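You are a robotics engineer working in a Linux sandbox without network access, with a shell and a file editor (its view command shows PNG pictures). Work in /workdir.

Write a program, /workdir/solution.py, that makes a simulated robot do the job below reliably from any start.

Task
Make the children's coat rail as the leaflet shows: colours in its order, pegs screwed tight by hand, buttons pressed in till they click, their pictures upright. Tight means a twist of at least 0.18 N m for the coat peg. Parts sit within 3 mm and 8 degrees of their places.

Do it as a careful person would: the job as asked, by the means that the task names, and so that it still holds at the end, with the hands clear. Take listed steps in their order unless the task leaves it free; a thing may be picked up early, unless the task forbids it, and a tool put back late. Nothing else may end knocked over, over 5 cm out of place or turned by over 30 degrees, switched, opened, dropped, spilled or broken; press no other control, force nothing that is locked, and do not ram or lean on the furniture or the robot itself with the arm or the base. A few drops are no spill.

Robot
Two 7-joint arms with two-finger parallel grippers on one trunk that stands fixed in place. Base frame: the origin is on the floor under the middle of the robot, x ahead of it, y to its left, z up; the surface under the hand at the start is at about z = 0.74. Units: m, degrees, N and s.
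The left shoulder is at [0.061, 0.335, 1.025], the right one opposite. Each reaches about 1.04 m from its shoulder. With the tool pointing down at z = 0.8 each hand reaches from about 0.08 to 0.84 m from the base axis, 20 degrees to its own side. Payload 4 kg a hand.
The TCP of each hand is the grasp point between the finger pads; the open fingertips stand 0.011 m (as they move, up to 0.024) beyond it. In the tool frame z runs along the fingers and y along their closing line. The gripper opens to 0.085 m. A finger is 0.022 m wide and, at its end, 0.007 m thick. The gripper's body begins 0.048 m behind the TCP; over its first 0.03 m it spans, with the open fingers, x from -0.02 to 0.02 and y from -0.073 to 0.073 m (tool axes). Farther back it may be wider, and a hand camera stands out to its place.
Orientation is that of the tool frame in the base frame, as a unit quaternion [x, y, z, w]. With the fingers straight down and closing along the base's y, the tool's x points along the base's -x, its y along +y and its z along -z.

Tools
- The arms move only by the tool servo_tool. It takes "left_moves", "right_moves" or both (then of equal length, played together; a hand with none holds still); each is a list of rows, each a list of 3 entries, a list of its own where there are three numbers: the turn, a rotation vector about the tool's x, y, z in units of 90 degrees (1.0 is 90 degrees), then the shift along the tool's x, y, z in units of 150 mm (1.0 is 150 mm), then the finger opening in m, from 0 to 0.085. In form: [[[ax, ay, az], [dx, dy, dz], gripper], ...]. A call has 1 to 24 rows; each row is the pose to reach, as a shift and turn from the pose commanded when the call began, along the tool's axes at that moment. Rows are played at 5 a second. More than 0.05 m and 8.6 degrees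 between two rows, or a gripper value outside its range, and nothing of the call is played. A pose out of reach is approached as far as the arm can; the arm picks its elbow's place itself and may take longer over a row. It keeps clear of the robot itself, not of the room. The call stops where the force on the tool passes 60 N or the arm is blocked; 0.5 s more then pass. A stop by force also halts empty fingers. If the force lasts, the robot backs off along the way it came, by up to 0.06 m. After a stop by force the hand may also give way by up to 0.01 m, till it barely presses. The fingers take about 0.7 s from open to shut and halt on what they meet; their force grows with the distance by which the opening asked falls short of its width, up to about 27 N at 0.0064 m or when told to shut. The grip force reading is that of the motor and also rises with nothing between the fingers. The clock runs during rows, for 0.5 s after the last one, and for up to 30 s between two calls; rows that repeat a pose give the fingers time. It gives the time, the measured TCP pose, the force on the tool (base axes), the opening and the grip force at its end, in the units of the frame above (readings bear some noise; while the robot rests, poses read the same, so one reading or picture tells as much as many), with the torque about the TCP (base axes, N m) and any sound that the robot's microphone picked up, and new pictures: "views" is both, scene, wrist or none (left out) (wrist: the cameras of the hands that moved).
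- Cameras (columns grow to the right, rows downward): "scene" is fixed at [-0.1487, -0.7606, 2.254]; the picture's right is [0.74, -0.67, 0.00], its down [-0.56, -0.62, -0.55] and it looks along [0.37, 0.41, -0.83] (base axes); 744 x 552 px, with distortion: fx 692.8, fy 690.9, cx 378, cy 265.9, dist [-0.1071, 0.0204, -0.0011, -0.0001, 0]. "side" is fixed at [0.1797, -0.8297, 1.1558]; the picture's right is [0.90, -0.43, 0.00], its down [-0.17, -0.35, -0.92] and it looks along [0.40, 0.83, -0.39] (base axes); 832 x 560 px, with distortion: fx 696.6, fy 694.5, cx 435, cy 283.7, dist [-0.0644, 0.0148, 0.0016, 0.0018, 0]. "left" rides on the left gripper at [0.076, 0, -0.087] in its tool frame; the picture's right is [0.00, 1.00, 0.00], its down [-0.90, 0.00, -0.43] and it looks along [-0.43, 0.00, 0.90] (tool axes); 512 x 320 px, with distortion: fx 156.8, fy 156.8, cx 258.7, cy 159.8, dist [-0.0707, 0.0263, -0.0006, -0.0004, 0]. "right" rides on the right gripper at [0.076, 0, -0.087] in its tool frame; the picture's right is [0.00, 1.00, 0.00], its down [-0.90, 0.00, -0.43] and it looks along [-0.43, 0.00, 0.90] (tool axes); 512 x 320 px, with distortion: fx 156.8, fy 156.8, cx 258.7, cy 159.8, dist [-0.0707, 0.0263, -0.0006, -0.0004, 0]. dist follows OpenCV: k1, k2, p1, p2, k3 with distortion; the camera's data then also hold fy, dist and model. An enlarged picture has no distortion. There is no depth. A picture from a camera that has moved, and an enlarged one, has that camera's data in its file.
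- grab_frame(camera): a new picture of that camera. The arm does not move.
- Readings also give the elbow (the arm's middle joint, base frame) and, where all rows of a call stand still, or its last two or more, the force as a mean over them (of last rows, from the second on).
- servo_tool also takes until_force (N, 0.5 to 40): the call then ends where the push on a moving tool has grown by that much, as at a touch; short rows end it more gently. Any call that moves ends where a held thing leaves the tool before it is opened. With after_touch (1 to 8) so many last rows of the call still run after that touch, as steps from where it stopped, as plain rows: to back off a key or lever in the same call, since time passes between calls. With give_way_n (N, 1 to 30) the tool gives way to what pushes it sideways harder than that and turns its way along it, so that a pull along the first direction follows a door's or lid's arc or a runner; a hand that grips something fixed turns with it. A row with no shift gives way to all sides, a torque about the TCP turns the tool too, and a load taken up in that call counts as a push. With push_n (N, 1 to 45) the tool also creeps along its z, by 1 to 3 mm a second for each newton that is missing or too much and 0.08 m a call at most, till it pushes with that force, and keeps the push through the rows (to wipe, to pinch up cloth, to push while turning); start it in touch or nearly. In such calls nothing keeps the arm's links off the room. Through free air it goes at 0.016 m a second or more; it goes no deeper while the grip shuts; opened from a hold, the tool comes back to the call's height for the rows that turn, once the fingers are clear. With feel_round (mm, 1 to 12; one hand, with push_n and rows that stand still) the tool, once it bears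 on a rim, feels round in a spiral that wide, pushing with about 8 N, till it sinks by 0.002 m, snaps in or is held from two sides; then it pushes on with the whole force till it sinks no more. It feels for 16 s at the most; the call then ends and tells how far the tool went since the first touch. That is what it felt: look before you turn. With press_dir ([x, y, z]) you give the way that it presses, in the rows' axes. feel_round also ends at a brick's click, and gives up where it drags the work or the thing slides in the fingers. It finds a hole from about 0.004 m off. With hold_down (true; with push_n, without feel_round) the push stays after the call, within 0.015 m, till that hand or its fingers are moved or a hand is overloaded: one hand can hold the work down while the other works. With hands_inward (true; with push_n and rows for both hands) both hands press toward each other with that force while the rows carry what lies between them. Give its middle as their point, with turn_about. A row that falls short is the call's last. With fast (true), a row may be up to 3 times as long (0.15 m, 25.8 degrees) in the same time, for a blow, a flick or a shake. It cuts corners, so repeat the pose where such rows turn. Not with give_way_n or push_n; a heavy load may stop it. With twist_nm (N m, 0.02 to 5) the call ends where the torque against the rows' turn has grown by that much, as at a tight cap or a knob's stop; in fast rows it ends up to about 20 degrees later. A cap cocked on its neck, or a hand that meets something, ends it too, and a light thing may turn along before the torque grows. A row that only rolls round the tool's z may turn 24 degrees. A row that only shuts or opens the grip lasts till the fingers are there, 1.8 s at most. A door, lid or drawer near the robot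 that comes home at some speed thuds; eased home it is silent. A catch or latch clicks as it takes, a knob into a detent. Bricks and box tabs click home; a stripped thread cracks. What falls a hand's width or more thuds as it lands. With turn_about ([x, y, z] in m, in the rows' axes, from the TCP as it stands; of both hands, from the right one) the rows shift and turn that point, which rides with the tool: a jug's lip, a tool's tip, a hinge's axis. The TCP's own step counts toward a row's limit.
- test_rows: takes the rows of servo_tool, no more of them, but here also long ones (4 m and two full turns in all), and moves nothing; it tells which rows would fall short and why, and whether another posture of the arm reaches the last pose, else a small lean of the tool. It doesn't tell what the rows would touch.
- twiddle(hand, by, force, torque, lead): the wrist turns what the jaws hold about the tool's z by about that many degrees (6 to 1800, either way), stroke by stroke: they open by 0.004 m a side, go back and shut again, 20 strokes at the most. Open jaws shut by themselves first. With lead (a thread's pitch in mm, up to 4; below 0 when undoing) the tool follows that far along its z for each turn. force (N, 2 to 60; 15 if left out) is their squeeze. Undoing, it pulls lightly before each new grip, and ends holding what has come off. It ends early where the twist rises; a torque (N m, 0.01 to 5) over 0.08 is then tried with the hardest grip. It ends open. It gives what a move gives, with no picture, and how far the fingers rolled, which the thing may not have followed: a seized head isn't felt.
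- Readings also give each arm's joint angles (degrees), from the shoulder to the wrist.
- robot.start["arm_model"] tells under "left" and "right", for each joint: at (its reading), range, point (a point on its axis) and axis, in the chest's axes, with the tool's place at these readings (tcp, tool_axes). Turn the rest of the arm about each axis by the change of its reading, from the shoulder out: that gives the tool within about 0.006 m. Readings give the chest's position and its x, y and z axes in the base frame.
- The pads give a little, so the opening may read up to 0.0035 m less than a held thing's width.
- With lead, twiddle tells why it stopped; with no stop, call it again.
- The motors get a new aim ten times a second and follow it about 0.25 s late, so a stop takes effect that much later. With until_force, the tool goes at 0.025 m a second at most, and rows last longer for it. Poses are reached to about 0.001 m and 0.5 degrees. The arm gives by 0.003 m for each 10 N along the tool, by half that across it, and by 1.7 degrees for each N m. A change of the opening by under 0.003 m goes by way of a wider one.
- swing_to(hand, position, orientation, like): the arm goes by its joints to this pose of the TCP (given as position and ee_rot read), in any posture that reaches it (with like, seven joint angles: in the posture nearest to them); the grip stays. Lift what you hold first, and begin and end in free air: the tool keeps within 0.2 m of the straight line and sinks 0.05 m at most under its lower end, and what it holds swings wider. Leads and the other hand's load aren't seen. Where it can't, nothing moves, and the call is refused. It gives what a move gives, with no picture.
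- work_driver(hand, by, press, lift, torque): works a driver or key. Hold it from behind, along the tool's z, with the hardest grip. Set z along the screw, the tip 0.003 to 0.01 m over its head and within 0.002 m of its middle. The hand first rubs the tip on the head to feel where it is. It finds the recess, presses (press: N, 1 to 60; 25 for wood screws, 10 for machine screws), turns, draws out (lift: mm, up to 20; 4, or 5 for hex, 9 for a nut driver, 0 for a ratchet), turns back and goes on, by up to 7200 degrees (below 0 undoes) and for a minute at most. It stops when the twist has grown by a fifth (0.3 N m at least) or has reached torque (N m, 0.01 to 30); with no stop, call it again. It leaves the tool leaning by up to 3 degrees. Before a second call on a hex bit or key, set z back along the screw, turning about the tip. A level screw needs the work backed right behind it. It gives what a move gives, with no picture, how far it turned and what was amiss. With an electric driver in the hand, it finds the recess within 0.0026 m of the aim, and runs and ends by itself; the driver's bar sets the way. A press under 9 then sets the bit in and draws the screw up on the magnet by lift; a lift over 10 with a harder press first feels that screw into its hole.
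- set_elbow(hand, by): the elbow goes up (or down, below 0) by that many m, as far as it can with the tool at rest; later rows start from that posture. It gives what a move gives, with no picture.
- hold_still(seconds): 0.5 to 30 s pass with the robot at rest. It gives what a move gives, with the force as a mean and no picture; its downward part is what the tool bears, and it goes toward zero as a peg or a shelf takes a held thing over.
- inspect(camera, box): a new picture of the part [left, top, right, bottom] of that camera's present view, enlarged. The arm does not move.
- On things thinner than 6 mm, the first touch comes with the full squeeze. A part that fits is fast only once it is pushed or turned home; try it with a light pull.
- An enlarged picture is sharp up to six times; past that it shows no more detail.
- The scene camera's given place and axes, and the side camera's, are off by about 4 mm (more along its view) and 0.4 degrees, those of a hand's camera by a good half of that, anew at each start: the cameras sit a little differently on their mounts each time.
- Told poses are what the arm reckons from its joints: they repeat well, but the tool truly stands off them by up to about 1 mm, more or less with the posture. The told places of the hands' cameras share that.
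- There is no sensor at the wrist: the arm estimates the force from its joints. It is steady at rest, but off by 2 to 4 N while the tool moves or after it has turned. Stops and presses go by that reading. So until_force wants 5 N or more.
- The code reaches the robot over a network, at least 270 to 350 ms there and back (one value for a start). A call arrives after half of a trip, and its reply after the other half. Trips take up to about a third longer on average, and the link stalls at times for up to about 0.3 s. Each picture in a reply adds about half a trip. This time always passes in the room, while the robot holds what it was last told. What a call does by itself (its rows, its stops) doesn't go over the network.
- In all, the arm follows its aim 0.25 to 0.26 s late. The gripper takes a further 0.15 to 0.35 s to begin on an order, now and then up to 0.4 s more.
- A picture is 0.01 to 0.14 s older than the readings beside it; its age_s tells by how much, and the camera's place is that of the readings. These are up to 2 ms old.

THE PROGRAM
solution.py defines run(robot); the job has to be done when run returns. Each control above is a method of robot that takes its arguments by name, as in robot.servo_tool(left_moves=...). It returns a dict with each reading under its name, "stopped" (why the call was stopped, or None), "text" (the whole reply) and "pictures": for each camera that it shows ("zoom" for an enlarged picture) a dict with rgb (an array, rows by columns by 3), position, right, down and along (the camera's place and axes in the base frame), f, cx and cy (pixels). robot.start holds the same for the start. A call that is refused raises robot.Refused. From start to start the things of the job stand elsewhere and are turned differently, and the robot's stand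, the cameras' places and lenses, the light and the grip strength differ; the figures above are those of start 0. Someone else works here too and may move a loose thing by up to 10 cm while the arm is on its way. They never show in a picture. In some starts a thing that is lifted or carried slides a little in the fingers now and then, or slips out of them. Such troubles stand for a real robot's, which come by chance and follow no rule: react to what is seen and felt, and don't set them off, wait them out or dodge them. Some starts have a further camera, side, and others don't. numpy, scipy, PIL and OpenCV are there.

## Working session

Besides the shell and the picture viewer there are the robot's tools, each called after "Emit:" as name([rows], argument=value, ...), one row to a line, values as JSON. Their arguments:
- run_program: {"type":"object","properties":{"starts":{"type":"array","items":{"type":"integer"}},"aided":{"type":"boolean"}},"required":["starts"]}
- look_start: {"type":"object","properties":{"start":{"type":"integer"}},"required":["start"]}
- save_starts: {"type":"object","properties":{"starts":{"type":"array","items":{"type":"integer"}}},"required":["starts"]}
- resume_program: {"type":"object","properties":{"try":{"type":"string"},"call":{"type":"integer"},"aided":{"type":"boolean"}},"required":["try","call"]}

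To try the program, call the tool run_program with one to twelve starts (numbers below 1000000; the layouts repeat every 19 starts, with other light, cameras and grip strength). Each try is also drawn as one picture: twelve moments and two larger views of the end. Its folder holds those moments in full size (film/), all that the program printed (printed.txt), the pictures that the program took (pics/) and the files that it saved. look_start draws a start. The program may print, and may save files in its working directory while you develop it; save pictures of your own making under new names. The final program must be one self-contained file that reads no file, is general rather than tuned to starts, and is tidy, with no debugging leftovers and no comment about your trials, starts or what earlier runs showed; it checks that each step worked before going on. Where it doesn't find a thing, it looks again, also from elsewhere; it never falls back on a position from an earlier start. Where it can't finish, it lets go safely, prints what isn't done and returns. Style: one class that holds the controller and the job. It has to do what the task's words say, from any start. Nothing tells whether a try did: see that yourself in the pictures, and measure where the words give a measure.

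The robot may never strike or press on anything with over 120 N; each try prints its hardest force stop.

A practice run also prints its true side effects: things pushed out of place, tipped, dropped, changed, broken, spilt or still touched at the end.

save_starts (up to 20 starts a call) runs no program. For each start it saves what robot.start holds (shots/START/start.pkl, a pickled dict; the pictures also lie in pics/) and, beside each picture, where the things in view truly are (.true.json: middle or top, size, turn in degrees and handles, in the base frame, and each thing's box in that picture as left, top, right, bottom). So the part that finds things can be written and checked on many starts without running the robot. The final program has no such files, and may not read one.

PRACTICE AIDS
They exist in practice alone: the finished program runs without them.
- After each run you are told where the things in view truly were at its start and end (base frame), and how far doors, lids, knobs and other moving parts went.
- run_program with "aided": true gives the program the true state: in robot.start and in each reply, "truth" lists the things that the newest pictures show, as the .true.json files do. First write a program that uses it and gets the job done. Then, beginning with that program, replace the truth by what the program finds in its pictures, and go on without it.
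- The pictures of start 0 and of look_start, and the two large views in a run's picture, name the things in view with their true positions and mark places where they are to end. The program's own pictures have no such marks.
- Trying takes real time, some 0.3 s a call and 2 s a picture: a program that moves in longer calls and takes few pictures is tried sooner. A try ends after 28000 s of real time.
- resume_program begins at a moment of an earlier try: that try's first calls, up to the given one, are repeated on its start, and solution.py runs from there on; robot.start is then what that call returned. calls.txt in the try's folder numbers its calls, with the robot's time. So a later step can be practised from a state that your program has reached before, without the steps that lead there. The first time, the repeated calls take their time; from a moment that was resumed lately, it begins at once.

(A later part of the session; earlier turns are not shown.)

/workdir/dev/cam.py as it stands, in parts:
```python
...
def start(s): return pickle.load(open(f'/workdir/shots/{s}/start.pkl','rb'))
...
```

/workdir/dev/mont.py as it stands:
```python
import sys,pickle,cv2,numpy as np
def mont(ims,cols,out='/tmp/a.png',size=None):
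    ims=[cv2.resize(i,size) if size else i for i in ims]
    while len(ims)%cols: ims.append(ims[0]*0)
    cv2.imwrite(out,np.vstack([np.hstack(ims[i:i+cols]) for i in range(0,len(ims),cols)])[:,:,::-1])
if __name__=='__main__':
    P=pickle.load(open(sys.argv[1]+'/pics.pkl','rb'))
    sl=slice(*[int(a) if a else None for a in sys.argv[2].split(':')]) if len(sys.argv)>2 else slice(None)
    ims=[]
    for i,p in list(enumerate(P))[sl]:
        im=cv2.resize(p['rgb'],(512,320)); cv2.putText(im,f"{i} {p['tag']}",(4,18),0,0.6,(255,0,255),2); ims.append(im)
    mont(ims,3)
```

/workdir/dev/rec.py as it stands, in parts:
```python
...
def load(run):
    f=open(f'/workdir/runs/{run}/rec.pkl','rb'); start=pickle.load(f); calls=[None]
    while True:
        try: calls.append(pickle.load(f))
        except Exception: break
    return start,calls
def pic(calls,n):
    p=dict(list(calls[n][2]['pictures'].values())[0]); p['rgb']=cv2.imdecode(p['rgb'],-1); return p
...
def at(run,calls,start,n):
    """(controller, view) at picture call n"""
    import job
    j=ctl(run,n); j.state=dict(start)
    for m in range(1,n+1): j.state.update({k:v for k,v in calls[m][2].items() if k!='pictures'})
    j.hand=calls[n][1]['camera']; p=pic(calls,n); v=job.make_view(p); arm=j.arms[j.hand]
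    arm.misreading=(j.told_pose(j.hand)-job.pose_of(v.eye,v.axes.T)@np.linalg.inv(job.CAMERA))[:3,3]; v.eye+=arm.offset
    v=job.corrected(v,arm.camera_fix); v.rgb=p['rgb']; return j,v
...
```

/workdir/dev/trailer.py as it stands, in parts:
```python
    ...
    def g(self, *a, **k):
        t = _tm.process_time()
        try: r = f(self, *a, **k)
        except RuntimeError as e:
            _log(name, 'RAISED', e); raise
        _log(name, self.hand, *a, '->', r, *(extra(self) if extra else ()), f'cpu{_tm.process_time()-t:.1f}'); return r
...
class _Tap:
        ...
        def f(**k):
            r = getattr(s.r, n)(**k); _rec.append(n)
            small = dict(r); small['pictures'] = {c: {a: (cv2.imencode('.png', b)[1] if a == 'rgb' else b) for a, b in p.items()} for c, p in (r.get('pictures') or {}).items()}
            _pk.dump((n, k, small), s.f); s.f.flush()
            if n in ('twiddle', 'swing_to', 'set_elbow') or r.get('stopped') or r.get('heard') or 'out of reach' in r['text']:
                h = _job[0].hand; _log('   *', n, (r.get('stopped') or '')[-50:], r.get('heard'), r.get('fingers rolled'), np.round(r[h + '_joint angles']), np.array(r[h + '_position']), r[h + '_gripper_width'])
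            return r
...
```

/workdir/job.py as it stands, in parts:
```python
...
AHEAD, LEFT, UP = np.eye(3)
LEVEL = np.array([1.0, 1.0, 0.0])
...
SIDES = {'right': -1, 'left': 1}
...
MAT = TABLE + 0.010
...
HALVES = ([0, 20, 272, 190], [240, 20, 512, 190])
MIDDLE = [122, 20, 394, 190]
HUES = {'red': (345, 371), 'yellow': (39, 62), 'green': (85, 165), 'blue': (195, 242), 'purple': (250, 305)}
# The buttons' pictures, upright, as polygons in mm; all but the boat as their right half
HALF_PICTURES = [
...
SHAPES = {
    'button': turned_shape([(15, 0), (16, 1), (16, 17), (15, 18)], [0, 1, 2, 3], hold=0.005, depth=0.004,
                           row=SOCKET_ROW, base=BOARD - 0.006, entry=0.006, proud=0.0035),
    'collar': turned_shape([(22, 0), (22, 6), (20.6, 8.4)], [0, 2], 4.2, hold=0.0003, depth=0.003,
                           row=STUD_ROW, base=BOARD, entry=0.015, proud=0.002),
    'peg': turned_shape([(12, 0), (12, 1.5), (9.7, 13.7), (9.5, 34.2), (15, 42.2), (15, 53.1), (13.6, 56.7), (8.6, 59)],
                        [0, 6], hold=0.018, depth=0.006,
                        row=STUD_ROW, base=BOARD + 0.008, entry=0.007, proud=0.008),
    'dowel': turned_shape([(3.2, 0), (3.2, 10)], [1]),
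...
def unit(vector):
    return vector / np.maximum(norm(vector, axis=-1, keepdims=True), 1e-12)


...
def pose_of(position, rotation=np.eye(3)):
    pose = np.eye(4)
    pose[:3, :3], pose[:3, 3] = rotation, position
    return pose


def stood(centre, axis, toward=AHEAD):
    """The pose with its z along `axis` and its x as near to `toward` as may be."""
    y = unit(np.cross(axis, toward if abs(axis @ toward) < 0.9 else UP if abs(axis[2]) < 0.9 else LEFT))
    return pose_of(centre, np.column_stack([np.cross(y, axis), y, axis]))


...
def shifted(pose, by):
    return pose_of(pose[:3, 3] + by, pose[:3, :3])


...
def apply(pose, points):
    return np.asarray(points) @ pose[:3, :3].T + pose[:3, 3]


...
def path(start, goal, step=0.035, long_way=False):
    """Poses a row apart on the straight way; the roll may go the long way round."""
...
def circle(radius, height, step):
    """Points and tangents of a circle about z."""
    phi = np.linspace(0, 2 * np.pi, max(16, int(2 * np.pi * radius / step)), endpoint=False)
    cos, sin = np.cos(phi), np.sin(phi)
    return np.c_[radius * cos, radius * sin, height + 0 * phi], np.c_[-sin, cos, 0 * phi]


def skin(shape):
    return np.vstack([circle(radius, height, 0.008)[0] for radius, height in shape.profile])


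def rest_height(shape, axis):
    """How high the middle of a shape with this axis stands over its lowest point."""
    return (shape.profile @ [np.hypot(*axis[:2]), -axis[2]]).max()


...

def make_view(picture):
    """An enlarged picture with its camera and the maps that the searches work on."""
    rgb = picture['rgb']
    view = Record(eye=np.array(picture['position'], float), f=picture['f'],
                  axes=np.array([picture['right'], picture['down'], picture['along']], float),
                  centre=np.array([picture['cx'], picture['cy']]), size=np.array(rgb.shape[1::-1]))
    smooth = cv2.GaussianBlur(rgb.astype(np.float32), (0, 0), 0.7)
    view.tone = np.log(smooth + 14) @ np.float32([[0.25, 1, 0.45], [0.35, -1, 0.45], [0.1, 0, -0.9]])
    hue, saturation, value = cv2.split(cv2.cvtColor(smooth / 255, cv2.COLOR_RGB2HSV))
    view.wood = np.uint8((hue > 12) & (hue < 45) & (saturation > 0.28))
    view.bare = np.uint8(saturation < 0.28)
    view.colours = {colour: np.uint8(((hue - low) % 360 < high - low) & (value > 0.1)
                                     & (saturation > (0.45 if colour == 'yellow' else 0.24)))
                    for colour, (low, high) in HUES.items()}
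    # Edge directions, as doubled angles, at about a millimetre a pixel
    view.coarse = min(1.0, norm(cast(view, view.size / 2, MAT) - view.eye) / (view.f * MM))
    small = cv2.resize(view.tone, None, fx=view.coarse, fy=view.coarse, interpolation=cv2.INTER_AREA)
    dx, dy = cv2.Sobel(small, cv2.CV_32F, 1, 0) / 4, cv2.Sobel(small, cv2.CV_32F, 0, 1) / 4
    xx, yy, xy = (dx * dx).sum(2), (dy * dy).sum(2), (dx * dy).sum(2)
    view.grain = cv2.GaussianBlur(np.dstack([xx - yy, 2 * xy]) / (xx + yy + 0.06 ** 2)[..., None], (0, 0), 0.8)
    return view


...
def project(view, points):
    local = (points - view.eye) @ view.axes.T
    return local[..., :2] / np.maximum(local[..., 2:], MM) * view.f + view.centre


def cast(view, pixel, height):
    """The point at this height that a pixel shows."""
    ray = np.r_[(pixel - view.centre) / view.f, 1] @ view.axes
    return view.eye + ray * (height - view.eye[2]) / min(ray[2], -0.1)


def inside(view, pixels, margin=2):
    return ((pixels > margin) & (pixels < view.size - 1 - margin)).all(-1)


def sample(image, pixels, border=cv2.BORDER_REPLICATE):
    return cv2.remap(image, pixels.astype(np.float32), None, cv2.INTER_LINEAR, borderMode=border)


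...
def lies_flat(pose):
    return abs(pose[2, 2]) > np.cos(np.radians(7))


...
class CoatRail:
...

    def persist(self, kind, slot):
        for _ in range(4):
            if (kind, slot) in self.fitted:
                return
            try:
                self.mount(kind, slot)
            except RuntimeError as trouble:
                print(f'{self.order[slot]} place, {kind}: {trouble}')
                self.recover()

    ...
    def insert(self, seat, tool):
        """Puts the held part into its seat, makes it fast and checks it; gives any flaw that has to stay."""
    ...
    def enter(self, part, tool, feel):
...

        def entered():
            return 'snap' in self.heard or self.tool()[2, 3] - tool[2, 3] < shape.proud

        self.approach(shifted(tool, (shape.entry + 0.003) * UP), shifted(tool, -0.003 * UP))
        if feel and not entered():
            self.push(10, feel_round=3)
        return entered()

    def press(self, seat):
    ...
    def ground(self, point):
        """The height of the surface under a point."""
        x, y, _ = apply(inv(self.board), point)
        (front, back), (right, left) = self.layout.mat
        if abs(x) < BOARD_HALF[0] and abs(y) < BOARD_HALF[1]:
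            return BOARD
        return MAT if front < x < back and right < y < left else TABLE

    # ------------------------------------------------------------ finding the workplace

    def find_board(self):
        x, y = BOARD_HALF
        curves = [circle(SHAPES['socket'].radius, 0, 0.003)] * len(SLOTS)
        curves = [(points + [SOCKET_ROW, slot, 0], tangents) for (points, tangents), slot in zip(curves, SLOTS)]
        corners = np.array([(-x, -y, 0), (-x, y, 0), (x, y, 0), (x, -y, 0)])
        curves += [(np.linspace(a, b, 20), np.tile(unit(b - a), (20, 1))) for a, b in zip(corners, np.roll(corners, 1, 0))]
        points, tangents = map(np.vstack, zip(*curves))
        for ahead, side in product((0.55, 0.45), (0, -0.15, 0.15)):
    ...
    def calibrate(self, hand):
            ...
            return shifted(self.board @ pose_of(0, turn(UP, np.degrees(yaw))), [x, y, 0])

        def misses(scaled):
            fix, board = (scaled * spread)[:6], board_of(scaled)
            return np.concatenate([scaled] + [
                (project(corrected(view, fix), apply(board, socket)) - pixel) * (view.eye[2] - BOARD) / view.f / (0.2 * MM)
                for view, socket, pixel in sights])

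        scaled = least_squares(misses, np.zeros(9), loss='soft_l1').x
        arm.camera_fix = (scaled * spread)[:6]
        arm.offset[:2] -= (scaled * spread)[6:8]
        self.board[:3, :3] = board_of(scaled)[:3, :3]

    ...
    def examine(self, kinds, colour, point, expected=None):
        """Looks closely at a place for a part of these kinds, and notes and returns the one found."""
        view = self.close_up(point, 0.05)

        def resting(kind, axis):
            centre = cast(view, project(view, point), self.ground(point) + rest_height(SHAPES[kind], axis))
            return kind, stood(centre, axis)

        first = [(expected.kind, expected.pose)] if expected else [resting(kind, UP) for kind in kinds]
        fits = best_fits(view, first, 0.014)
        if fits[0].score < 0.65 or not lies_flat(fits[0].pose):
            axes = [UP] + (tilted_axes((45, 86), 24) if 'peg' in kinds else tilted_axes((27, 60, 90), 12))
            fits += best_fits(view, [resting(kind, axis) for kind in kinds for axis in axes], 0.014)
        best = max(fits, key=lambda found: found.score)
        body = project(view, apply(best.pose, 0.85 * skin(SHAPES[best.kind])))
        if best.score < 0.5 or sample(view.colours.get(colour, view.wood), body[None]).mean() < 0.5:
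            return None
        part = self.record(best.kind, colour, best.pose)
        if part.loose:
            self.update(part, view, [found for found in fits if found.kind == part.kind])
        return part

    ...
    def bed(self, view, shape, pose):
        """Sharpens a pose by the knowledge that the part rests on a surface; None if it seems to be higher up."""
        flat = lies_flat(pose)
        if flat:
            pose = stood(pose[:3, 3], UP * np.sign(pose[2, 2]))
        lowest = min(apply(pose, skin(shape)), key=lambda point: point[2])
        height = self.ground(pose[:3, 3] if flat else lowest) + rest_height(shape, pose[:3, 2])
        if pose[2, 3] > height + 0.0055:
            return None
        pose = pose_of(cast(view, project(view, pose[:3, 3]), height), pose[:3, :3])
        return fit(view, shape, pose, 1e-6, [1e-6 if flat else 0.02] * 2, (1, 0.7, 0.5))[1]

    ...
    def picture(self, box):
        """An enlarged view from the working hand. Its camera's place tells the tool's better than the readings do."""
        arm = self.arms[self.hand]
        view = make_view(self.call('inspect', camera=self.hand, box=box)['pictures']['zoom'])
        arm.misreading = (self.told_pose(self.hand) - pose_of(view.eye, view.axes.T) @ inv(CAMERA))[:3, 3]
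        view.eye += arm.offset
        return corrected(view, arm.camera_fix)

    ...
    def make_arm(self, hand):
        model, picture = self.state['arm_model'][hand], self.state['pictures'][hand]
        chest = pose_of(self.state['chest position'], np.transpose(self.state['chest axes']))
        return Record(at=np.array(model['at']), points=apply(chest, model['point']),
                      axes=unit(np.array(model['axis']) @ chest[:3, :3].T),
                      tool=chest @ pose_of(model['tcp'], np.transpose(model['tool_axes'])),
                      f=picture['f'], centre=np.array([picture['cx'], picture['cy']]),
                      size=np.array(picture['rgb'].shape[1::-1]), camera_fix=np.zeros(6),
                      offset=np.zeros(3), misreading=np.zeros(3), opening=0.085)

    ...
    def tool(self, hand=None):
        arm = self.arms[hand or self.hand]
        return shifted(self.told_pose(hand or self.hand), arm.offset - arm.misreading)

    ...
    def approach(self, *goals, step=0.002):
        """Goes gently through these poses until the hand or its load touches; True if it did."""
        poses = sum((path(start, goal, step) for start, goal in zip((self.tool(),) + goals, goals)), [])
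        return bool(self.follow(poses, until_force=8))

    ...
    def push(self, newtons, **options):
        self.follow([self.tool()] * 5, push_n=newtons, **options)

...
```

```bash
cd /workdir; cat dev/trailer.py; echo ------; cat dev/rec.py; echo ------; cat dev/t_wb.py; echo ------; cat dev/t_exam.py; echo -----; cat dev/replay.py; echo ----; cat dev/lg.sh; cat dev/make.py; df -h /workdir | tail -1; du -sh runs
```

```text
# ===== development logging (not part of the final program) =====
import pickle as _pk, time as _tm, traceback as _tb, os as _os
np.set_printoptions(suppress=True, precision=4, linewidth=200)
_L = open('log.txt', 'w'); _rec = []; _job = [None]
def _fmt(x):
    if isinstance(x, np.ndarray) and x.shape == (4, 4):
        return f'<{(x[:3,3]*1000).round(1)} z{x[:3,2].round(2)} b{bearing(x[:3,0]):.1f}>'
    if isinstance(x, Record):
        if hasattr(x, 'kind'): return f'[{x.colour} {x.kind} {_fmt(x.pose)}{"" if x.sure else "?"}]'
        if hasattr(x, 'tool'): return '{' + ' '.join(f'{k}={_fmt(v)}' for k, v in vars(x).items() if k != 'grip') + '}'
        return 'rec'
    if isinstance(x, (float, np.floating)): return f'{x:.4f}'
    if isinstance(x, (list, tuple)): return '(' + ','.join(map(_fmt, x[:6])) + ')'
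    return '' if callable(x) else str(x)[:60]
def _log(*a):
    j = _job[0]; _L.write(f'{len(_rec):4d} {j.state["time"] if j else 0:7.1f} ' + ' '.join(map(_fmt, a)) + '\n'); _L.flush()
def _wrap(name, extra=None):
    f = getattr(CoatRail, name)
    def g(self, *a, **k):
        t = _tm.process_time()
        try: r = f(self, *a, **k)
        except RuntimeError as e:
            _log(name, 'RAISED', e); raise
        _log(name, self.hand, *a, '->', r, *(extra(self) if extra else ()), f'cpu{_tm.process_time()-t:.1f}'); return r
    setattr(CoatRail, name, g)
for _n in ('mount', 'plan_pick', 'examine', 'examine_dowel', 'measure_seat', 'screw', 'set_down', 'recover', 'make_way', 'close_in', 'check_seated'): _wrap(_n)
_wrap('find_board', lambda s: (s.board,)); _wrap('calibrate', lambda s: (s.arms[s.hand].camera_fix * 1000, s.arms[s.hand].offset * 1000, s.board))
_wrap('measure_layout', lambda s: (s.layout.mat.ravel(), s.layout.table, s.layout.leaflet_ends, s.layout.leaflet)); _wrap('read_leaflet', lambda s: (s.order,))
_wrap('measure_grip', lambda s: (s.held.grip,)); _wrap('line_up', lambda s: (s.tool(),)); _wrap('study')
_wrap('press', lambda s: (s.heard,)); _wrap('unscrew'); _wrap('enter', lambda s: (s.tool(), s.heard)); _wrap('approach', lambda s: (s.tool(), s.state[s.hand + '_force']))
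_wrap('search', lambda s: ('\n      '.join([''] + [_fmt(p) for p in s.parts]) if len(_rec) - _seen[0] > 0 and not _seen.__setitem__(0, len(_rec)) and not s.fitted else '',)); _seen = [0]
_bf = best_fits
def best_fits(view, guesses, reach, **k):
    r = _bf(view, guesses, reach, **k); _log('   fit', len(guesses), r[0].score, r[0].kind, r[0].pose); return r
_mount = CoatRail.mount
def _mount2(self, kind, slot):
    _pk.dump({k: v for k, v in vars(self).items() if k not in ('robot', 'state') and not callable(v)}, open(f'ck_{len(_rec)}.pkl', 'wb')); _log('=== MOUNT', kind, slot)
    return _mount(self, kind, slot)
CoatRail.mount = _mount2
class _Tap:
    def __init__(s, robot): s.r = robot; s.start = robot.start; s.Refused = robot.Refused; s.f = open('rec.pkl', 'wb'); _pk.dump(robot.start, s.f)
    def __getattr__(s, n):
        def f(**k):
            r = getattr(s.r, n)(**k); _rec.append(n)
            small = dict(r); small['pictures'] = {c: {a: (cv2.imencode('.png', b)[1] if a == 'rgb' else b) for a, b in p.items()} for c, p in (r.get('pictures') or {}).items()}
            _pk.dump((n, k, small), s.f); s.f.flush()
            if n in ('twiddle', 'swing_to', 'set_elbow') or r.get('stopped') or r.get('heard') or 'out of reach' in r['text']:
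                h = _job[0].hand; _log('   *', n, (r.get('stopped') or '')[-50:], r.get('heard'), r.get('fingers rolled'), np.round(r[h + '_joint angles']), np.array(r[h + '_position']), r[h + '_gripper_width'])
            return r
        return f
def run(robot):
    tap = _Tap(robot)
    try:
        if RESUME:
            job = CoatRail.__new__(CoatRail); vars(job).update(_pk.load(open(RESUME, 'rb'))); job.robot = tap; job.state = dict(robot.start); job.get_ready = lambda: None
        else: job = CoatRail(tap)
        _job[0] = job
        exec(DEV)
    except Exception:
        _L.write(_tb.format_exc()); _L.flush(); raise
------
import pickle,cv2,numpy as np,sys
sys.path.insert(0,'/workdir'); sys.path.insert(0,'/workdir/dev')
from mont import mont
np.set_printoptions(suppress=True,precision=4,linewidth=200)
def load(run):
    f=open(f'/workdir/runs/{run}/rec.pkl','rb'); start=pickle.load(f); calls=[None]
    while True:
        try: calls.append(pickle.load(f))
        except Exception: break
    return start,calls
def pic(calls,n):
    p=dict(list(calls[n][2]['pictures'].values())[0]); p['rgb']=cv2.imdecode(p['rgb'],-1); return p
def reply(calls,n):
    r=dict(calls[n][2]); r['pictures']={c:dict(p,rgb=cv2.imdecode(p['rgb'],-1)) for c,p in r['pictures'].items()}; return r
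def show(calls,ns,cols=3,size=(512,320)):
    ims=[]
    for n in ns:
        im=cv2.resize(pic(calls,n)['rgb'],size); cv2.putText(im,str(n),(4,18),0,0.6,(255,0,255),2); ims.append(im)
    mont(ims,cols)
if __name__=='__main__':
    s,c=load(sys.argv[1]); show(c,[int(a) for a in sys.argv[2:]])
def ctl(run,n):
    """controller state as of the last checkpoint at or before call n"""
    import glob,re,job
    ks=sorted(int(re.findall(r'ck_(\d+)',f)[0]) for f in glob.glob(f'/workdir/runs/{run}/ck_*.pkl'))
    k=max([k for k in ks if k<=n] or [ks[0]])
    j=job.CoatRail.__new__(job.CoatRail); vars(j).update(pickle.load(open(f'/workdir/runs/{run}/ck_{k}.pkl','rb'))); return j
def at(run,calls,start,n):
    """(controller, view) at picture call n"""
    import job
    j=ctl(run,n); j.state=dict(start)
    for m in range(1,n+1): j.state.update({k:v for k,v in calls[m][2].items() if k!='pictures'})
    j.hand=calls[n][1]['camera']; p=pic(calls,n); v=job.make_view(p); arm=j.arms[j.hand]
    arm.misreading=(j.told_pose(j.hand)-job.pose_of(v.eye,v.axes.T)@np.linalg.inv(job.CAMERA))[:3,3]; v.eye+=arm.offset
    v=job.corrected(v,arm.camera_fix); v.rgb=p['rgb']; return j,v
def draw(v,items,text='',k=1.5):
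    import job
    im=cv2.resize(v.rgb,None,fx=k,fy=k,interpolation=cv2.INTER_CUBIC)
    for (kind,pose),col in zip(items,[(255,0,0),(0,255,0),(255,255,0),(0,255,255)]):
        for p in (job.project(v,job.outline(job.SHAPES[kind],pose,v.eye,.001)[0])+.5)*k-.5: cv2.circle(im,(int(round(p[0])),int(round(p[1]))),0,col,1)
    cv2.putText(im,text,(4,18),0,0.55,(255,0,255),2); return im
------
import sys,re,collections; sys.path.insert(0,'dev')
from rec import *; from job import *; import job
REF=np.array([1,.735,.46])
for run in sys.argv[1:]:
    s,c=load(run); best=None; out=collections.defaultdict(list); wood={}
    for cam in SIDES:
        n=[n for n in range(5,len(c)) if c[n][0]=='inspect' and c[n][1]['camera']==cam][0]
        rgb=pic(c,n)['rgb']; v=make_view(pic(c,n)); m=np.median(rgb[v.wood>0],0); wood[cam]=m/m[0]
    for l in open(f'runs/{run}/log.txt'):
        w=l.split()
        if len(w)>5 and w[2]=='fit':
            m=re.findall(r'<\[([^\]]*)\] z\[([^\]]*)\]',l)[0]; f=(float(w[4]),w[5],stood(np.array(m[0].split(),float)/1000,unit(np.array(m[1].split(),float))),int(w[0]))
            if not best or best[3]!=f[3] or f[0]>best[0]: best=f
        elif len(w)>5 and w[2]=='examine' and best and best[0]>.66 and 'RAISED' not in l and w[5] in('None','yellow'):
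            j,v=at(run,c,s,best[3]); px=project(v,apply(best[2],.85*skin(SHAPES[best[1]]))); col=sample(cv2.GaussianBlur(v.rgb.astype(np.float32),(0,0),.7),px[None])/255
            out[j.hand,w[5]].append([np.median(cv2.cvtColor(np.float32(col*g),cv2.COLOR_RGB2HSV)[0,:,0]) for g in (1,REF/wood[j.hand])])
    for cam in SIDES: print(run,cam,wood[cam].round(3),*[f'{k} raw {np.min(out[cam,k],0)[0]:.0f}-{np.max(out[cam,k],0)[0]:.0f} wb {np.min(out[cam,k],0)[1]:.0f}-{np.max(out[cam,k],0)[1]:.0f} |' for k in('None','yellow') if out[cam,k]])
------
"""Re-runs examine() on the recorded close-ups and compares with the truth of aided runs."""
import sys,re; sys.path.insert(0,'dev')
from rec import *; from job import *; import job
bf=job.best_fits; last=[0]
def f(*a,**k):
    r=bf(*a,**k); last[0]=max(last[0],r[0].score); return r
job.best_fits=f
S={}
for run in sys.argv[1:]:
    s,c=load(run)
    for l in open(f'runs/{run}/log.txt'):
        m=re.match(r' *(\d+) +\S+ examine (\w+) \((.*?)\) (\w+) \[(.*?)\]',l)
        if not m: continue
        n=int(m[1]); j,v=at(run,c,s,n); j.parts=[]; j.close_up=lambda *a: v; last[0]=0
        point=np.array(m[5].split(),float); colour=None if m[4]=='None' else m[4]; kinds=tuple(m[3].split(','))
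        p=j.examine(kinds,colour,point)
        T=[t for t in c[n][2].get('truth',[]) if t['name'].split()[-1] in kinds and (colour is None or colour in t['name']) and norm(np.array(t['centre'])[:2]-point[:2])<.03]
        if p is None:
            if T: print(run,n,'MISSED',T[0]['name'],round(last[0],2))
            else: S.setdefault('none',[]).append(last[0])
            continue
        if not T: print(run,n,'FALSE',p.kind,p.colour,p.pose[:3,3],round(last[0],2)); continue
        t=T[0]; tilt=angle(p.pose[:3,2],UP); S.setdefault(p.kind,[]).append(last[0])
        if abs(tilt-t['tilt'])>3 or t['tilt']>5 or p.kind not in t['name'] or last[0]<.6: print(run,n,t['name'],p.kind,'tilt',t['tilt'],round(tilt),'score',round(last[0],2),'dist',round(norm(v.eye-point),2))
for k,v in S.items(): print(k,len(v),np.percentile(v,[0,10,50,90,100]).round(2))
-----
"""Dry run of solution.py against the recorded replies of a run, as long as the calls agree in kind."""
import sys,os,runpy; sys.path.insert(0,'/workdir/dev')
from rec import load,reply
s,c=load(sys.argv[1])
class R:
    start=s; n=0
    class Refused(Exception): pass
    def __getattr__(r,name):
        def f(**k):
            r.n+=1
            if r.n>=len(c) or c[r.n][0]!=name: print('diverged at',r.n,name); sys.exit()
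            return reply(c,r.n)
        return f
os.makedirs('/tmp/replay',exist_ok=True); os.chdir('/tmp/replay'); runpy.run_path('/workdir/solution.py')['run'](R())
----
#!/bin/bash
# dev/lg.sh RUN FROM TO : compact log between two call numbers
grep -v '  fit \|examine_dowel\|^      \[\| search \| study ' /workdir/runs/$1/log.txt | awk -v a=${2:-0} -v b=${3:-99999} '$1>=a && $1<=b' | sed -E 's/ +/ /g; s/z\[ ?-?0\. -?0\. 1\. ?\]/U/g; s/z\[ ?-?0\. -?0\. -1\. ?\]/D/g; s/ cpu0\.[0-9]//; s/\[[a-zA-Z]+ [a-z]+ <[^>]*>\??\] (->|\{|<)/. \1/; s/es on the row.s line, as far along as the tool got/touch/' | cut -c1-${W:-210}
import sys
dev=sys.argv[1] if len(sys.argv)>1 else 'job.build()'
res=sys.argv[2] if len(sys.argv)>2 else None
open('/workdir/solution.py','w').write(open('/workdir/job.py').read()+open('/workdir/dev/trailer.py').read()+f'DEV = {dev!r}\nRESUME = {res!r}\n')
/dev/vda        252G  2.8G   79G   4% /
1.3G	runs
```

```bash
cd /workdir; cat dev/t_col.py; export OMP_NUM_THREADS=1; ls runs/*/rec.pkl; time python3 dev/t_wb.py 010_start0 010_start4 010_start9 011_start16 013_start2 013_start7 013_start9
```

```text
import sys,re,collections; sys.path.insert(0,'dev')
from rec import *; from job import *; import job
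out=collections.defaultdict(list)
for run in sys.argv[1:]:
    s,c=load(run); best=None
    for l in open(f'runs/{run}/log.txt'):
        w=l.split()
        if len(w)>5 and w[2]=='fit':
            m=re.findall(r'<\[([^\]]*)\] z\[([^\]]*)\]',l)[0]; f=(float(w[4]),w[5],stood(np.array(m[0].split(),float)/1000,unit(np.array(m[1].split(),float))),int(w[0]))
            if not best or best[3]!=f[3] or f[0]>best[0]: best=f
        elif len(w)>5 and w[2]=='examine' and best and best[0]>.5 and 'RAISED' not in l:
            j,v=at(run,c,s,best[3]); px=project(v,apply(best[2],.85*skin(SHAPES[best[1]])))
            hsv=cv2.cvtColor(sample(cv2.GaussianBlur(v.rgb.astype(np.float32),(0,0),.7),px[None])/255,cv2.COLOR_RGB2HSV)[0]; h=(hsv[:,0]+20)%360-20
            share=sample(v.colours.get(w[5],v.wood),px[None]).mean()
            out[w[5],best[1]].append((*np.percentile(h,[25,50,75]),*np.percentile(hsv[:,1],[25,50]),share))
            if share<.65: print(run,best[3],w[5],best[1],round(best[0],2),np.round(out[w[5],best[1]][-1],2),'None' if '-> None' in l else '')
for k,v in sorted(out.items()): v=np.array(v); print(k,len(v),v.min(0).round(2),v.max(0).round(2))
runs/009_start0/rec.pkl
runs/009_start5/rec.pkl
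runs/010_start0/rec.pkl
runs/010_start4/rec.pkl
runs/010_start9/rec.pkl
runs/011_start0/rec.pkl
runs/011_start16/rec.pkl
runs/011_start4/rec.pkl
runs/011_start9/rec.pkl
runs/012_start2/rec.pkl
runs/012_start7/rec.pkl
runs/012_start9/rec.pkl
runs/013_start2/rec.pkl
runs/013_start7/rec.pkl
runs/013_start9/rec.pklTraceback (most recent call last):
  File "/workdir/dev/t_wb.py", line 12, in <module>
    m=re.findall(r'<\[([^\]]*)\] z\[([^\]]*)\]',l)[0]; f=(float(w[4]),w[5],stood(np.array(m[0].split(),float)/1000,unit(np.array(m[1].split(),float))),int(w[0]))
                                                          ~~~~~^^^^^^
ValueError: could not convert string to float: '(0.8982,button,<['

real	0m0.723s
user	0m0.617s
sys	0m0.100s
```

```bash
cd /workdir; ls shots | head -30; ls shots/0 shots/0/pics; python3 - <<'E'
import pickle,numpy as np,cv2,sys
sys.path.insert(0,'dev')
from mont import mont
ims=[]
for n in range(19):
    s=pickle.load(open(f'shots/{n}/start.pkl','rb'))
    im=s['pictures']['right']['rgb'].copy(); cv2.putText(im,str(n),(4,18),0,0.6,(255,0,255),2)
    ims.append(cv2.resize(im,(384,240)))
mont(ims,4)
E
```

```text
0
1
10
11
12
13
14
15
16
17
18
2
3
4
5
6
7
8
9
shots/0:
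pics
start.pkl

shots/0/pics:
000_left.json
000_left.png
000_left.true.json
000_right.json
000_right.png
000_right.true.json
000_scene.json
000_scene.png
000_scene.true.json
000_side.json
000_side.png
000_side.true.json
```

View /tmp/a.png

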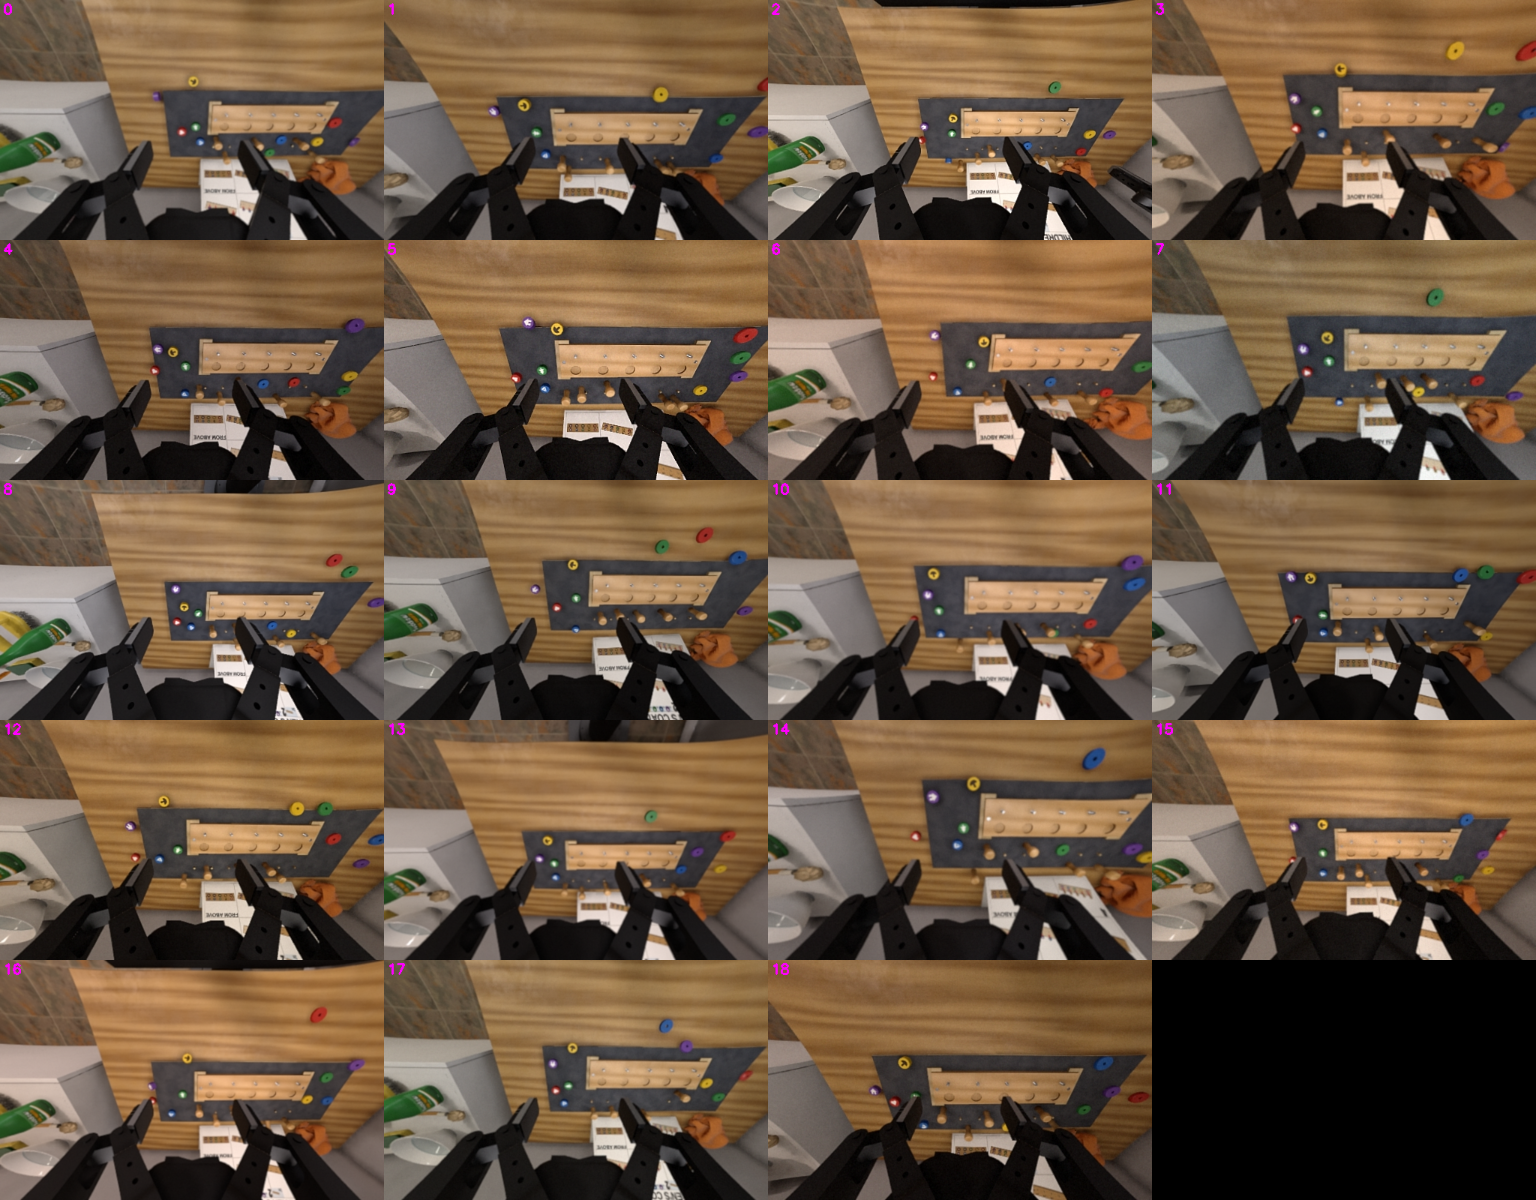

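```bash
cd /workdir; export OMP_NUM_THREADS=1; cat > dev/t_wb2.py <<'E'
import sys,re,collections; sys.path.insert(0,'dev')
from rec import *; from job import *; import job
REF=np.array([1,.76,.50])
allv=collections.defaultdict(list)
for run in sys.argv[1:]:
    s,c=load(run); best=None; gains={}
    L=open(f'runs/{run}/log.txt').read().splitlines()
    ends=[int(l.split()[0]) for l in L if ' calibrate ' in l]
    for cam in SIDES:
        ns=[n for n in range(5,ends[-1]+1) if c[n][0]=='inspect' and c[n][1]['camera']==cam and c[n][1]['box']!=MIDDLE]
        t=np.array([np.median(pic(c,n)['rgb'],(0,1)) for n in ns]); m=np.median(t,0); gains[cam]=REF/m*m@np.array([1,1,1])/REF.sum() if 0 else REF*m.sum()/REF.sum()/m
        print(run,cam,len(ns),m,(m/m[0]).round(3),'spread',(t/t[:,:1]).std(0).round(3),'gains',gains[cam].round(3))
    for l in L:
        w=l.split()
        if len(w)>5 and w[2]=='fit':
            m=re.findall(r'<\[([^\]]*)\] z\[([^\]]*)\]',l)[0]; f=(float(w[4]),w[5],stood(np.array(m[0].split(),float)/1000,unit(np.array(m[1].split(),float))),int(w[0]))
            if not best or best[3]!=f[3] or f[0]>best[0]: best=f
        elif len(w)>5 and w[2]=='examine' and best and best[0]>.66 and 'RAISED' not in l:
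            j,v=at(run,c,s,best[3]); im=cv2.GaussianBlur(v.rgb.astype(np.float32),(0,0),.7)*np.float32(gains[j.hand])/255
            hsv=cv2.cvtColor(im,cv2.COLOR_RGB2HSV)
            px=project(v,apply(best[2],.85*skin(SHAPES[best[1]]))); allv[w[5],best[1]].append((run,best[3],sample(hsv,px[None])[0] if 0 else cv2.cvtColor(sample(im,px[None]),cv2.COLOR_RGB2HSV)[0]))
            ring=apply(pose_of(best[2][:3,3]*LEVEL+MAT*UP),circle(.042,0,.004)[0]); ring=np.array([p for p in ring if all(j.ground(p+d)==MAT for d in(.018*AHEAD,-.018*AHEAD,.018*LEFT,-.018*LEFT))])
            if len(ring)>20:
                px=project(v,ring); px=px[inside(v,px)]
                if len(px)>20: allv['mat','mat'].append((run,best[3],cv2.cvtColor(sample(im,px[None]),cv2.COLOR_RGB2HSV)[0]))
pickle.dump(allv,open('/tmp/allv.pkl','wb'))
for k,v in sorted(allv.items()):
    q=np.array([[*np.percentile((h[:,0]+20)%360-20,[30,50,70]),*np.percentile(h[:,1],[30,50]),np.median(h[:,2]),*np.percentile(h[:,1]*h[:,2],[30,50])] for _,_,h in v])
    print(k,len(v),'\n   min',q.min(0).round(2),'\n   med',np.median(q,0).round(2),'\n   max',q.max(0).round(2))
E
time python3 dev/t_wb2.py 011_start0 011_start4 011_start16 011_start9 013_start2 013_start7 013_start9
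```

```text
011_start0 right 15 [171. 133.  99.] [1.    0.778 0.579] spread [0.    0.008 0.023] gains [1.043 1.019 0.901]
011_start0 left 15 [159. 124.  85.] [1.    0.78  0.535] spread [0.    0.009 0.023] gains [1.024 0.998 0.958]
011_start4 right 15 [153. 118.  84.] [1.    0.771 0.549] spread [0.    0.012 0.024] gains [1.027 1.012 0.935]
011_start4 left 15 [134. 102.  70.] [1.    0.761 0.522] spread [0.    0.01  0.026] gains [1.01  1.009 0.967]
011_start16 right 15 [185. 137.  94.] [1.    0.741 0.508] spread [0.    0.009 0.023] gains [0.995 1.021 0.979]
011_start16 left 15 [153. 116.  77.] [1.    0.758 0.503] spread [0.    0.01  0.027] gains [1.001 1.003 0.994]
011_start9 right 15 [158. 124.  86.] [1.    0.785 0.544] spread [0.    0.01  0.021] gains [1.031 0.998 0.947]
011_start9 left 15 [148. 121.  83.] [1.    0.818 0.561] spread [0.    0.011 0.028] gains [1.052 0.978 0.938]
013_start2 right 15 [172. 135.  96.] [1.    0.785 0.558] spread [0.    0.008 0.024] gains [1.037 1.004 0.929]
013_start2 left 15 [142. 110.  73.] [1.    0.775 0.514] spread [0.    0.009 0.026] gains [1.013 0.994 0.985]
013_start7 right 15 [148. 123.  90.] [1.    0.831 0.608] spread [0.    0.013 0.03 ] gains [1.079 0.987 0.887]
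013_start7 left 15 [128. 106.  77.] [1.    0.828 0.602] spread [0.    0.01  0.029] gains [1.075 0.987 0.894]
013_start9 right 15 [158. 123.  85.] [1.    0.778 0.538] spread [0.    0.009 0.022] gains [1.025 1.001 0.953]
013_start9 left 15 [148. 120.  83.] [1.    0.811 0.561] spread [0.    0.009 0.027] gains [1.049 0.984 0.936]
('None', 'peg') 104 
   min [26.54 28.49 29.41  0.45  0.48  0.26  0.16  0.19] 
   med [30.51 31.24 31.73  0.56  0.61  0.53  0.28  0.32] 
   max [32.89 33.6  33.83  0.69  0.74  0.82  0.41  0.42]
('blue', 'button') 15 
   min [210.78 211.   211.81   0.52   0.54   0.4    0.11   0.24] 
   med [213.63 214.01 215.2    0.67   0.72   0.48   0.22   0.31] 
   max [215.24 216.77 219.38   0.75   0.76   0.58   0.35   0.38]
('blue', 'collar') 20 
   min [210.69 211.18 211.86   0.37   0.4    0.31   0.19   0.2 ] 
   med [217.01 217.29 217.62   0.65   0.66   0.49   0.28   0.29] 
   max [219.54 220.54 221.76   0.73   0.75   0.63   0.4    0.42]
('green', 'button') 21 
   min [116.88 117.46 117.79   0.46   0.47   0.33   0.12   0.18] 
   med [119.66 120.26 120.6    0.49   0.5    0.44   0.2    0.21] 
   max [122.18 122.6  123.22   0.54   0.57   0.53   0.25   0.26]
('green', 'collar') 39 
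   min [103.5  104.51 105.65   0.2    0.21   0.26   0.11   0.11] 
   med [114.92 116.19 117.04   0.28   0.3    0.5    0.15   0.15] 
   max [122.67 123.4  123.85   0.57   0.59   0.58   0.26   0.27]
('mat', 'mat') 168 
   min [-15.55 -10.22  -0.32   0.02   0.03   0.14   0.     0.  ] 
   med [14.74 21.31 36.19  0.05  0.06  0.21  0.01  0.01] 
   max [315.56 327.12 333.2    0.1    0.12   0.3    0.02   0.03]
('purple', 'button') 24 
   min [276.06 279.48 280.26   0.4    0.42   0.24   0.12   0.14] 
   med [280.26 282.66 284.54   0.48   0.49   0.43   0.15   0.19] 
   max [286.56 299.57 301.51   0.51   0.6    0.55   0.23   0.25]
('purple', 'collar') 25 
   min [274.2  274.7  275.27   0.24   0.26   0.25   0.12   0.12] 
   med [275.01 275.56 276.02   0.52   0.53   0.38   0.19   0.19] 
   max [286.57 287.01 287.95   0.6    0.62   0.6    0.22   0.22]
('red', 'button') 24 
   min [2.92 3.36 3.97 0.68 0.7  0.44 0.27 0.33] 
   med [3.87 4.24 5.06 0.77 0.78 0.62 0.38 0.47] 
   max [ 5.44  5.55 10.41  0.85  0.86  0.76  0.55  0.58]
('red', 'collar') 15 
   min [0.75 1.07 1.35 0.44 0.45 0.47 0.28 0.29] 
   med [3.96 4.12 4.28 0.73 0.74 0.6  0.44 0.45] 
   max [5.28 5.48 5.67 0.85 0.85 0.69 0.52 0.53]
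('yellow', 'button') 34 
   min [37.69 42.99 43.33  0.74  0.74  0.51  0.38  0.45] 
   med [42.73 43.95 44.15  0.78  0.79  0.75  0.5   0.61] 
   max [44.53 44.74 44.91  0.87  0.89  0.99  0.74  0.76]
('yellow', 'collar') 9 
   min [42.5  42.74 42.93  0.73  0.75  0.56  0.47  0.49] 
   med [44.37 44.54 44.68  0.83  0.85  0.66  0.54  0.56] 
   max [44.75 44.91 45.12  0.87  0.88  0.78  0.64  0.66]
real	0m14.134s
user	0m13.737s
sys	0m0.720s
```

```bash
cd /workdir; cp job.py dev/job_v3.py; python3 - <<'E'
s=open('job.py').read()
def rep(a,b,n=1):
    global s
    assert s.count(a)==n,(a,s.count(a))
    s=s.replace(a,b)
rep("""HUES = {'red': (345, 371), 'yellow': (39, 62), 'green': (85, 165), 'blue': (195, 242), 'purple': (250, 305)}
""","""# With the cameras balanced so that the board looks like WOOD: each paint's range of hues and least saturation
WOOD = np.array([156, 120, 81])
PAINTS = {'red': (345, 372, 0.33), 'yellow': (39, 62, 0.55), 'green': (85, 165, 0.16),
          'blue': (195, 242, 0.27), 'purple': (250, 305, 0.19)}
""")
rep("def make_view(picture):","def make_view(picture, gains):")
rep("""                  centre=np.array([picture['cx'], picture['cy']]), size=np.array(rgb.shape[1::-1]))
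    smooth = cv2.GaussianBlur(rgb.astype(np.float32), (0, 0), 0.7)
""","""                  centre=np.array([picture['cx'], picture['cy']]), size=np.array(rgb.shape[1::-1]),
                  tint=np.median(rgb[::4, ::4], axis=(0, 1)))
    smooth = cv2.GaussianBlur(np.float32(rgb * gains), (0, 0), 0.7)
""")
rep("""    view.colours = {colour: np.uint8(((hue - low) % 360 < high - low) & (value > 0.1)
                                     & (saturation > (0.45 if colour == 'yellow' else 0.24)))
                    for colour, (low, high) in HUES.items()}
""","""    view.colours = {colour: np.uint8(((hue - low) % 360 < high - low) & (saturation > np.maximum(least, 0.05 / value)))
                    for colour, (low, high, least) in PAINTS.items()}
""")
rep("cv2.cvtColor(smooth / 255, cv2.COLOR_RGB2HSV)","cv2.cvtColor((smooth + 0.1) / 255, cv2.COLOR_RGB2HSV)")
rep("""        scaled = least_squares(misses, np.zeros(9), loss='soft_l1').x
""","""        scaled = least_squares(misses, np.zeros(9), loss='soft_l1').x
        arm.gains = WOOD / np.median([view.tint for view, _, _ in sights], axis=0)
""")
rep("""box=box)['pictures']['zoom'])""","""box=box)['pictures']['zoom'], arm.gains)""")
rep("camera_fix=np.zeros(6),\n","camera_fix=np.zeros(6), gains=np.ones(3),\n")
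rep("entry=0.007, proud=0.008","entry=0.007, proud=0.0062")
rep("""        def entered():
            return 'snap' in self.heard or self.tool()[2, 3] - tool[2, 3] < shape.proud

        self.approach(shifted(tool, (shape.entry + 0.003) * UP), shifted(tool, -0.003 * UP))
        if feel and not entered():
            self.push(10, feel_round=3)
        return entered()
""","""        def entered(slack=0):
            return 'snap' in self.heard or self.tool()[2, 3] - tool[2, 3] < shape.proud + slack

        self.approach(shifted(tool, (shape.entry + 0.003) * UP), shifted(tool, -0.003 * UP))
        if feel and not entered():
            self.push(10, feel_round=3)
        return entered(0.002 if feel and part.kind == 'peg' else 0)
""")
rep("""    def persist(self, kind, slot):
        for _ in range(4):""","""    def persist(self, kind, slot):
        for _ in range(6):""")
rep("""        best = max(fits, key=lambda found: found.score)
        body = project(view, apply(best.pose, 0.85 * skin(SHAPES[best.kind])))
""","""        fits = [found for found in fits if self.gap_under(SHAPES[found.kind], found.pose) > -0.015]
        if not fits:
            return None
        best = max(fits, key=lambda found: found.score)
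        body = project(view, apply(best.pose, 0.85 * skin(SHAPES[best.kind])))
""")
rep("""        lowest = min(apply(pose, skin(shape)), key=lambda point: point[2])
        height = self.ground(pose[:3, 3] if flat else lowest) + rest_height(shape, pose[:3, 2])
        if pose[2, 3] > height + 0.0055:
            return None
        pose = pose_of(cast(view, project(view, pose[:3, 3]), height), pose[:3, :3])
""","""        gap = self.gap_under(shape, pose)
        if gap > 0.0055:
            return None
        pose = pose_of(cast(view, project(view, pose[:3, 3]), pose[2, 3] - gap), pose[:3, :3])
""")
rep("""    # ------------------------------------------------------------ finding the workplace
""","""    def gap_under(self, shape, pose):
        \"\"\"How far a shape at this pose is off the surface under it.\"\"\"
        lowest = min(apply(pose, skin(shape)), key=lambda point: point[2])
        return lowest[2] - self.ground(pose[:3, 3] if lies_flat(pose) else lowest)

    # ------------------------------------------------------------ finding the workplace
""")
open('job.py','w').write(s)
r=open('dev/rec.py').read()
r=r.replace("v=job.make_view(p); arm=j.arms[j.hand]","arm=j.arms[j.hand]; arm.gains=gains(run,calls,j.hand); v=job.make_view(p,arm.gains)")
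r+='''
_G={}
def gains(run,c,cam):
    import job
    if (run,cam) not in _G:
        ns=[n for n in range(5,min(len(c),90)) if c[n][0]=='inspect' and c[n][1]['camera']==cam and c[n][1]['box']!=job.MIDDLE][:12]
        _G[run,cam]=job.WOOD/np.median([np.median(pic(c,n)['rgb'],(0,1)) for n in ns],0)
    return _G[run,cam]
'''
open('dev/rec.py','w').write(r)
E
export OMP_NUM_THREADS=1
cat > dev/t_mask.py <<'E'
import sys; sys.path.insert(0,'dev')
from rec import *; from job import *; import job
ims=[]
for run in sys.argv[1:]:
    s,c=load(run)
    ns=[n for n in range(1,140) if c[n][0]=='inspect' and c[n][1]['box'] in [list(h) for h in HALVES]]
    lf=[int(l.split()[0]) for l in open(f'runs/{run}/log.txt') if 'read_leaflet' in l][0]
    for n in [ns[3],ns[4],ns[8],lf]:
        j,v=at(run,c,s,n); im=np.clip(v.rgb*j.arms[j.hand].gains,0,255).astype(np.uint8); g=im//3
        g[v.wood>0]=(120,90,60)
        for k,col in dict(red=(255,0,0),yellow=(255,255,0),green=(0,255,0),blue=(0,100,255),purple=(255,0,255)).items(): g[v.colours[k]>0]=col
        ims.append(np.vstack([cv2.resize(im,(400,250)),cv2.resize(g,(400,250),interpolation=cv2.INTER_NEAREST)]))
mont(ims,4)
E
python3 dev/t_mask.py 013_start7 011_start16
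```

```text
(no output)
```

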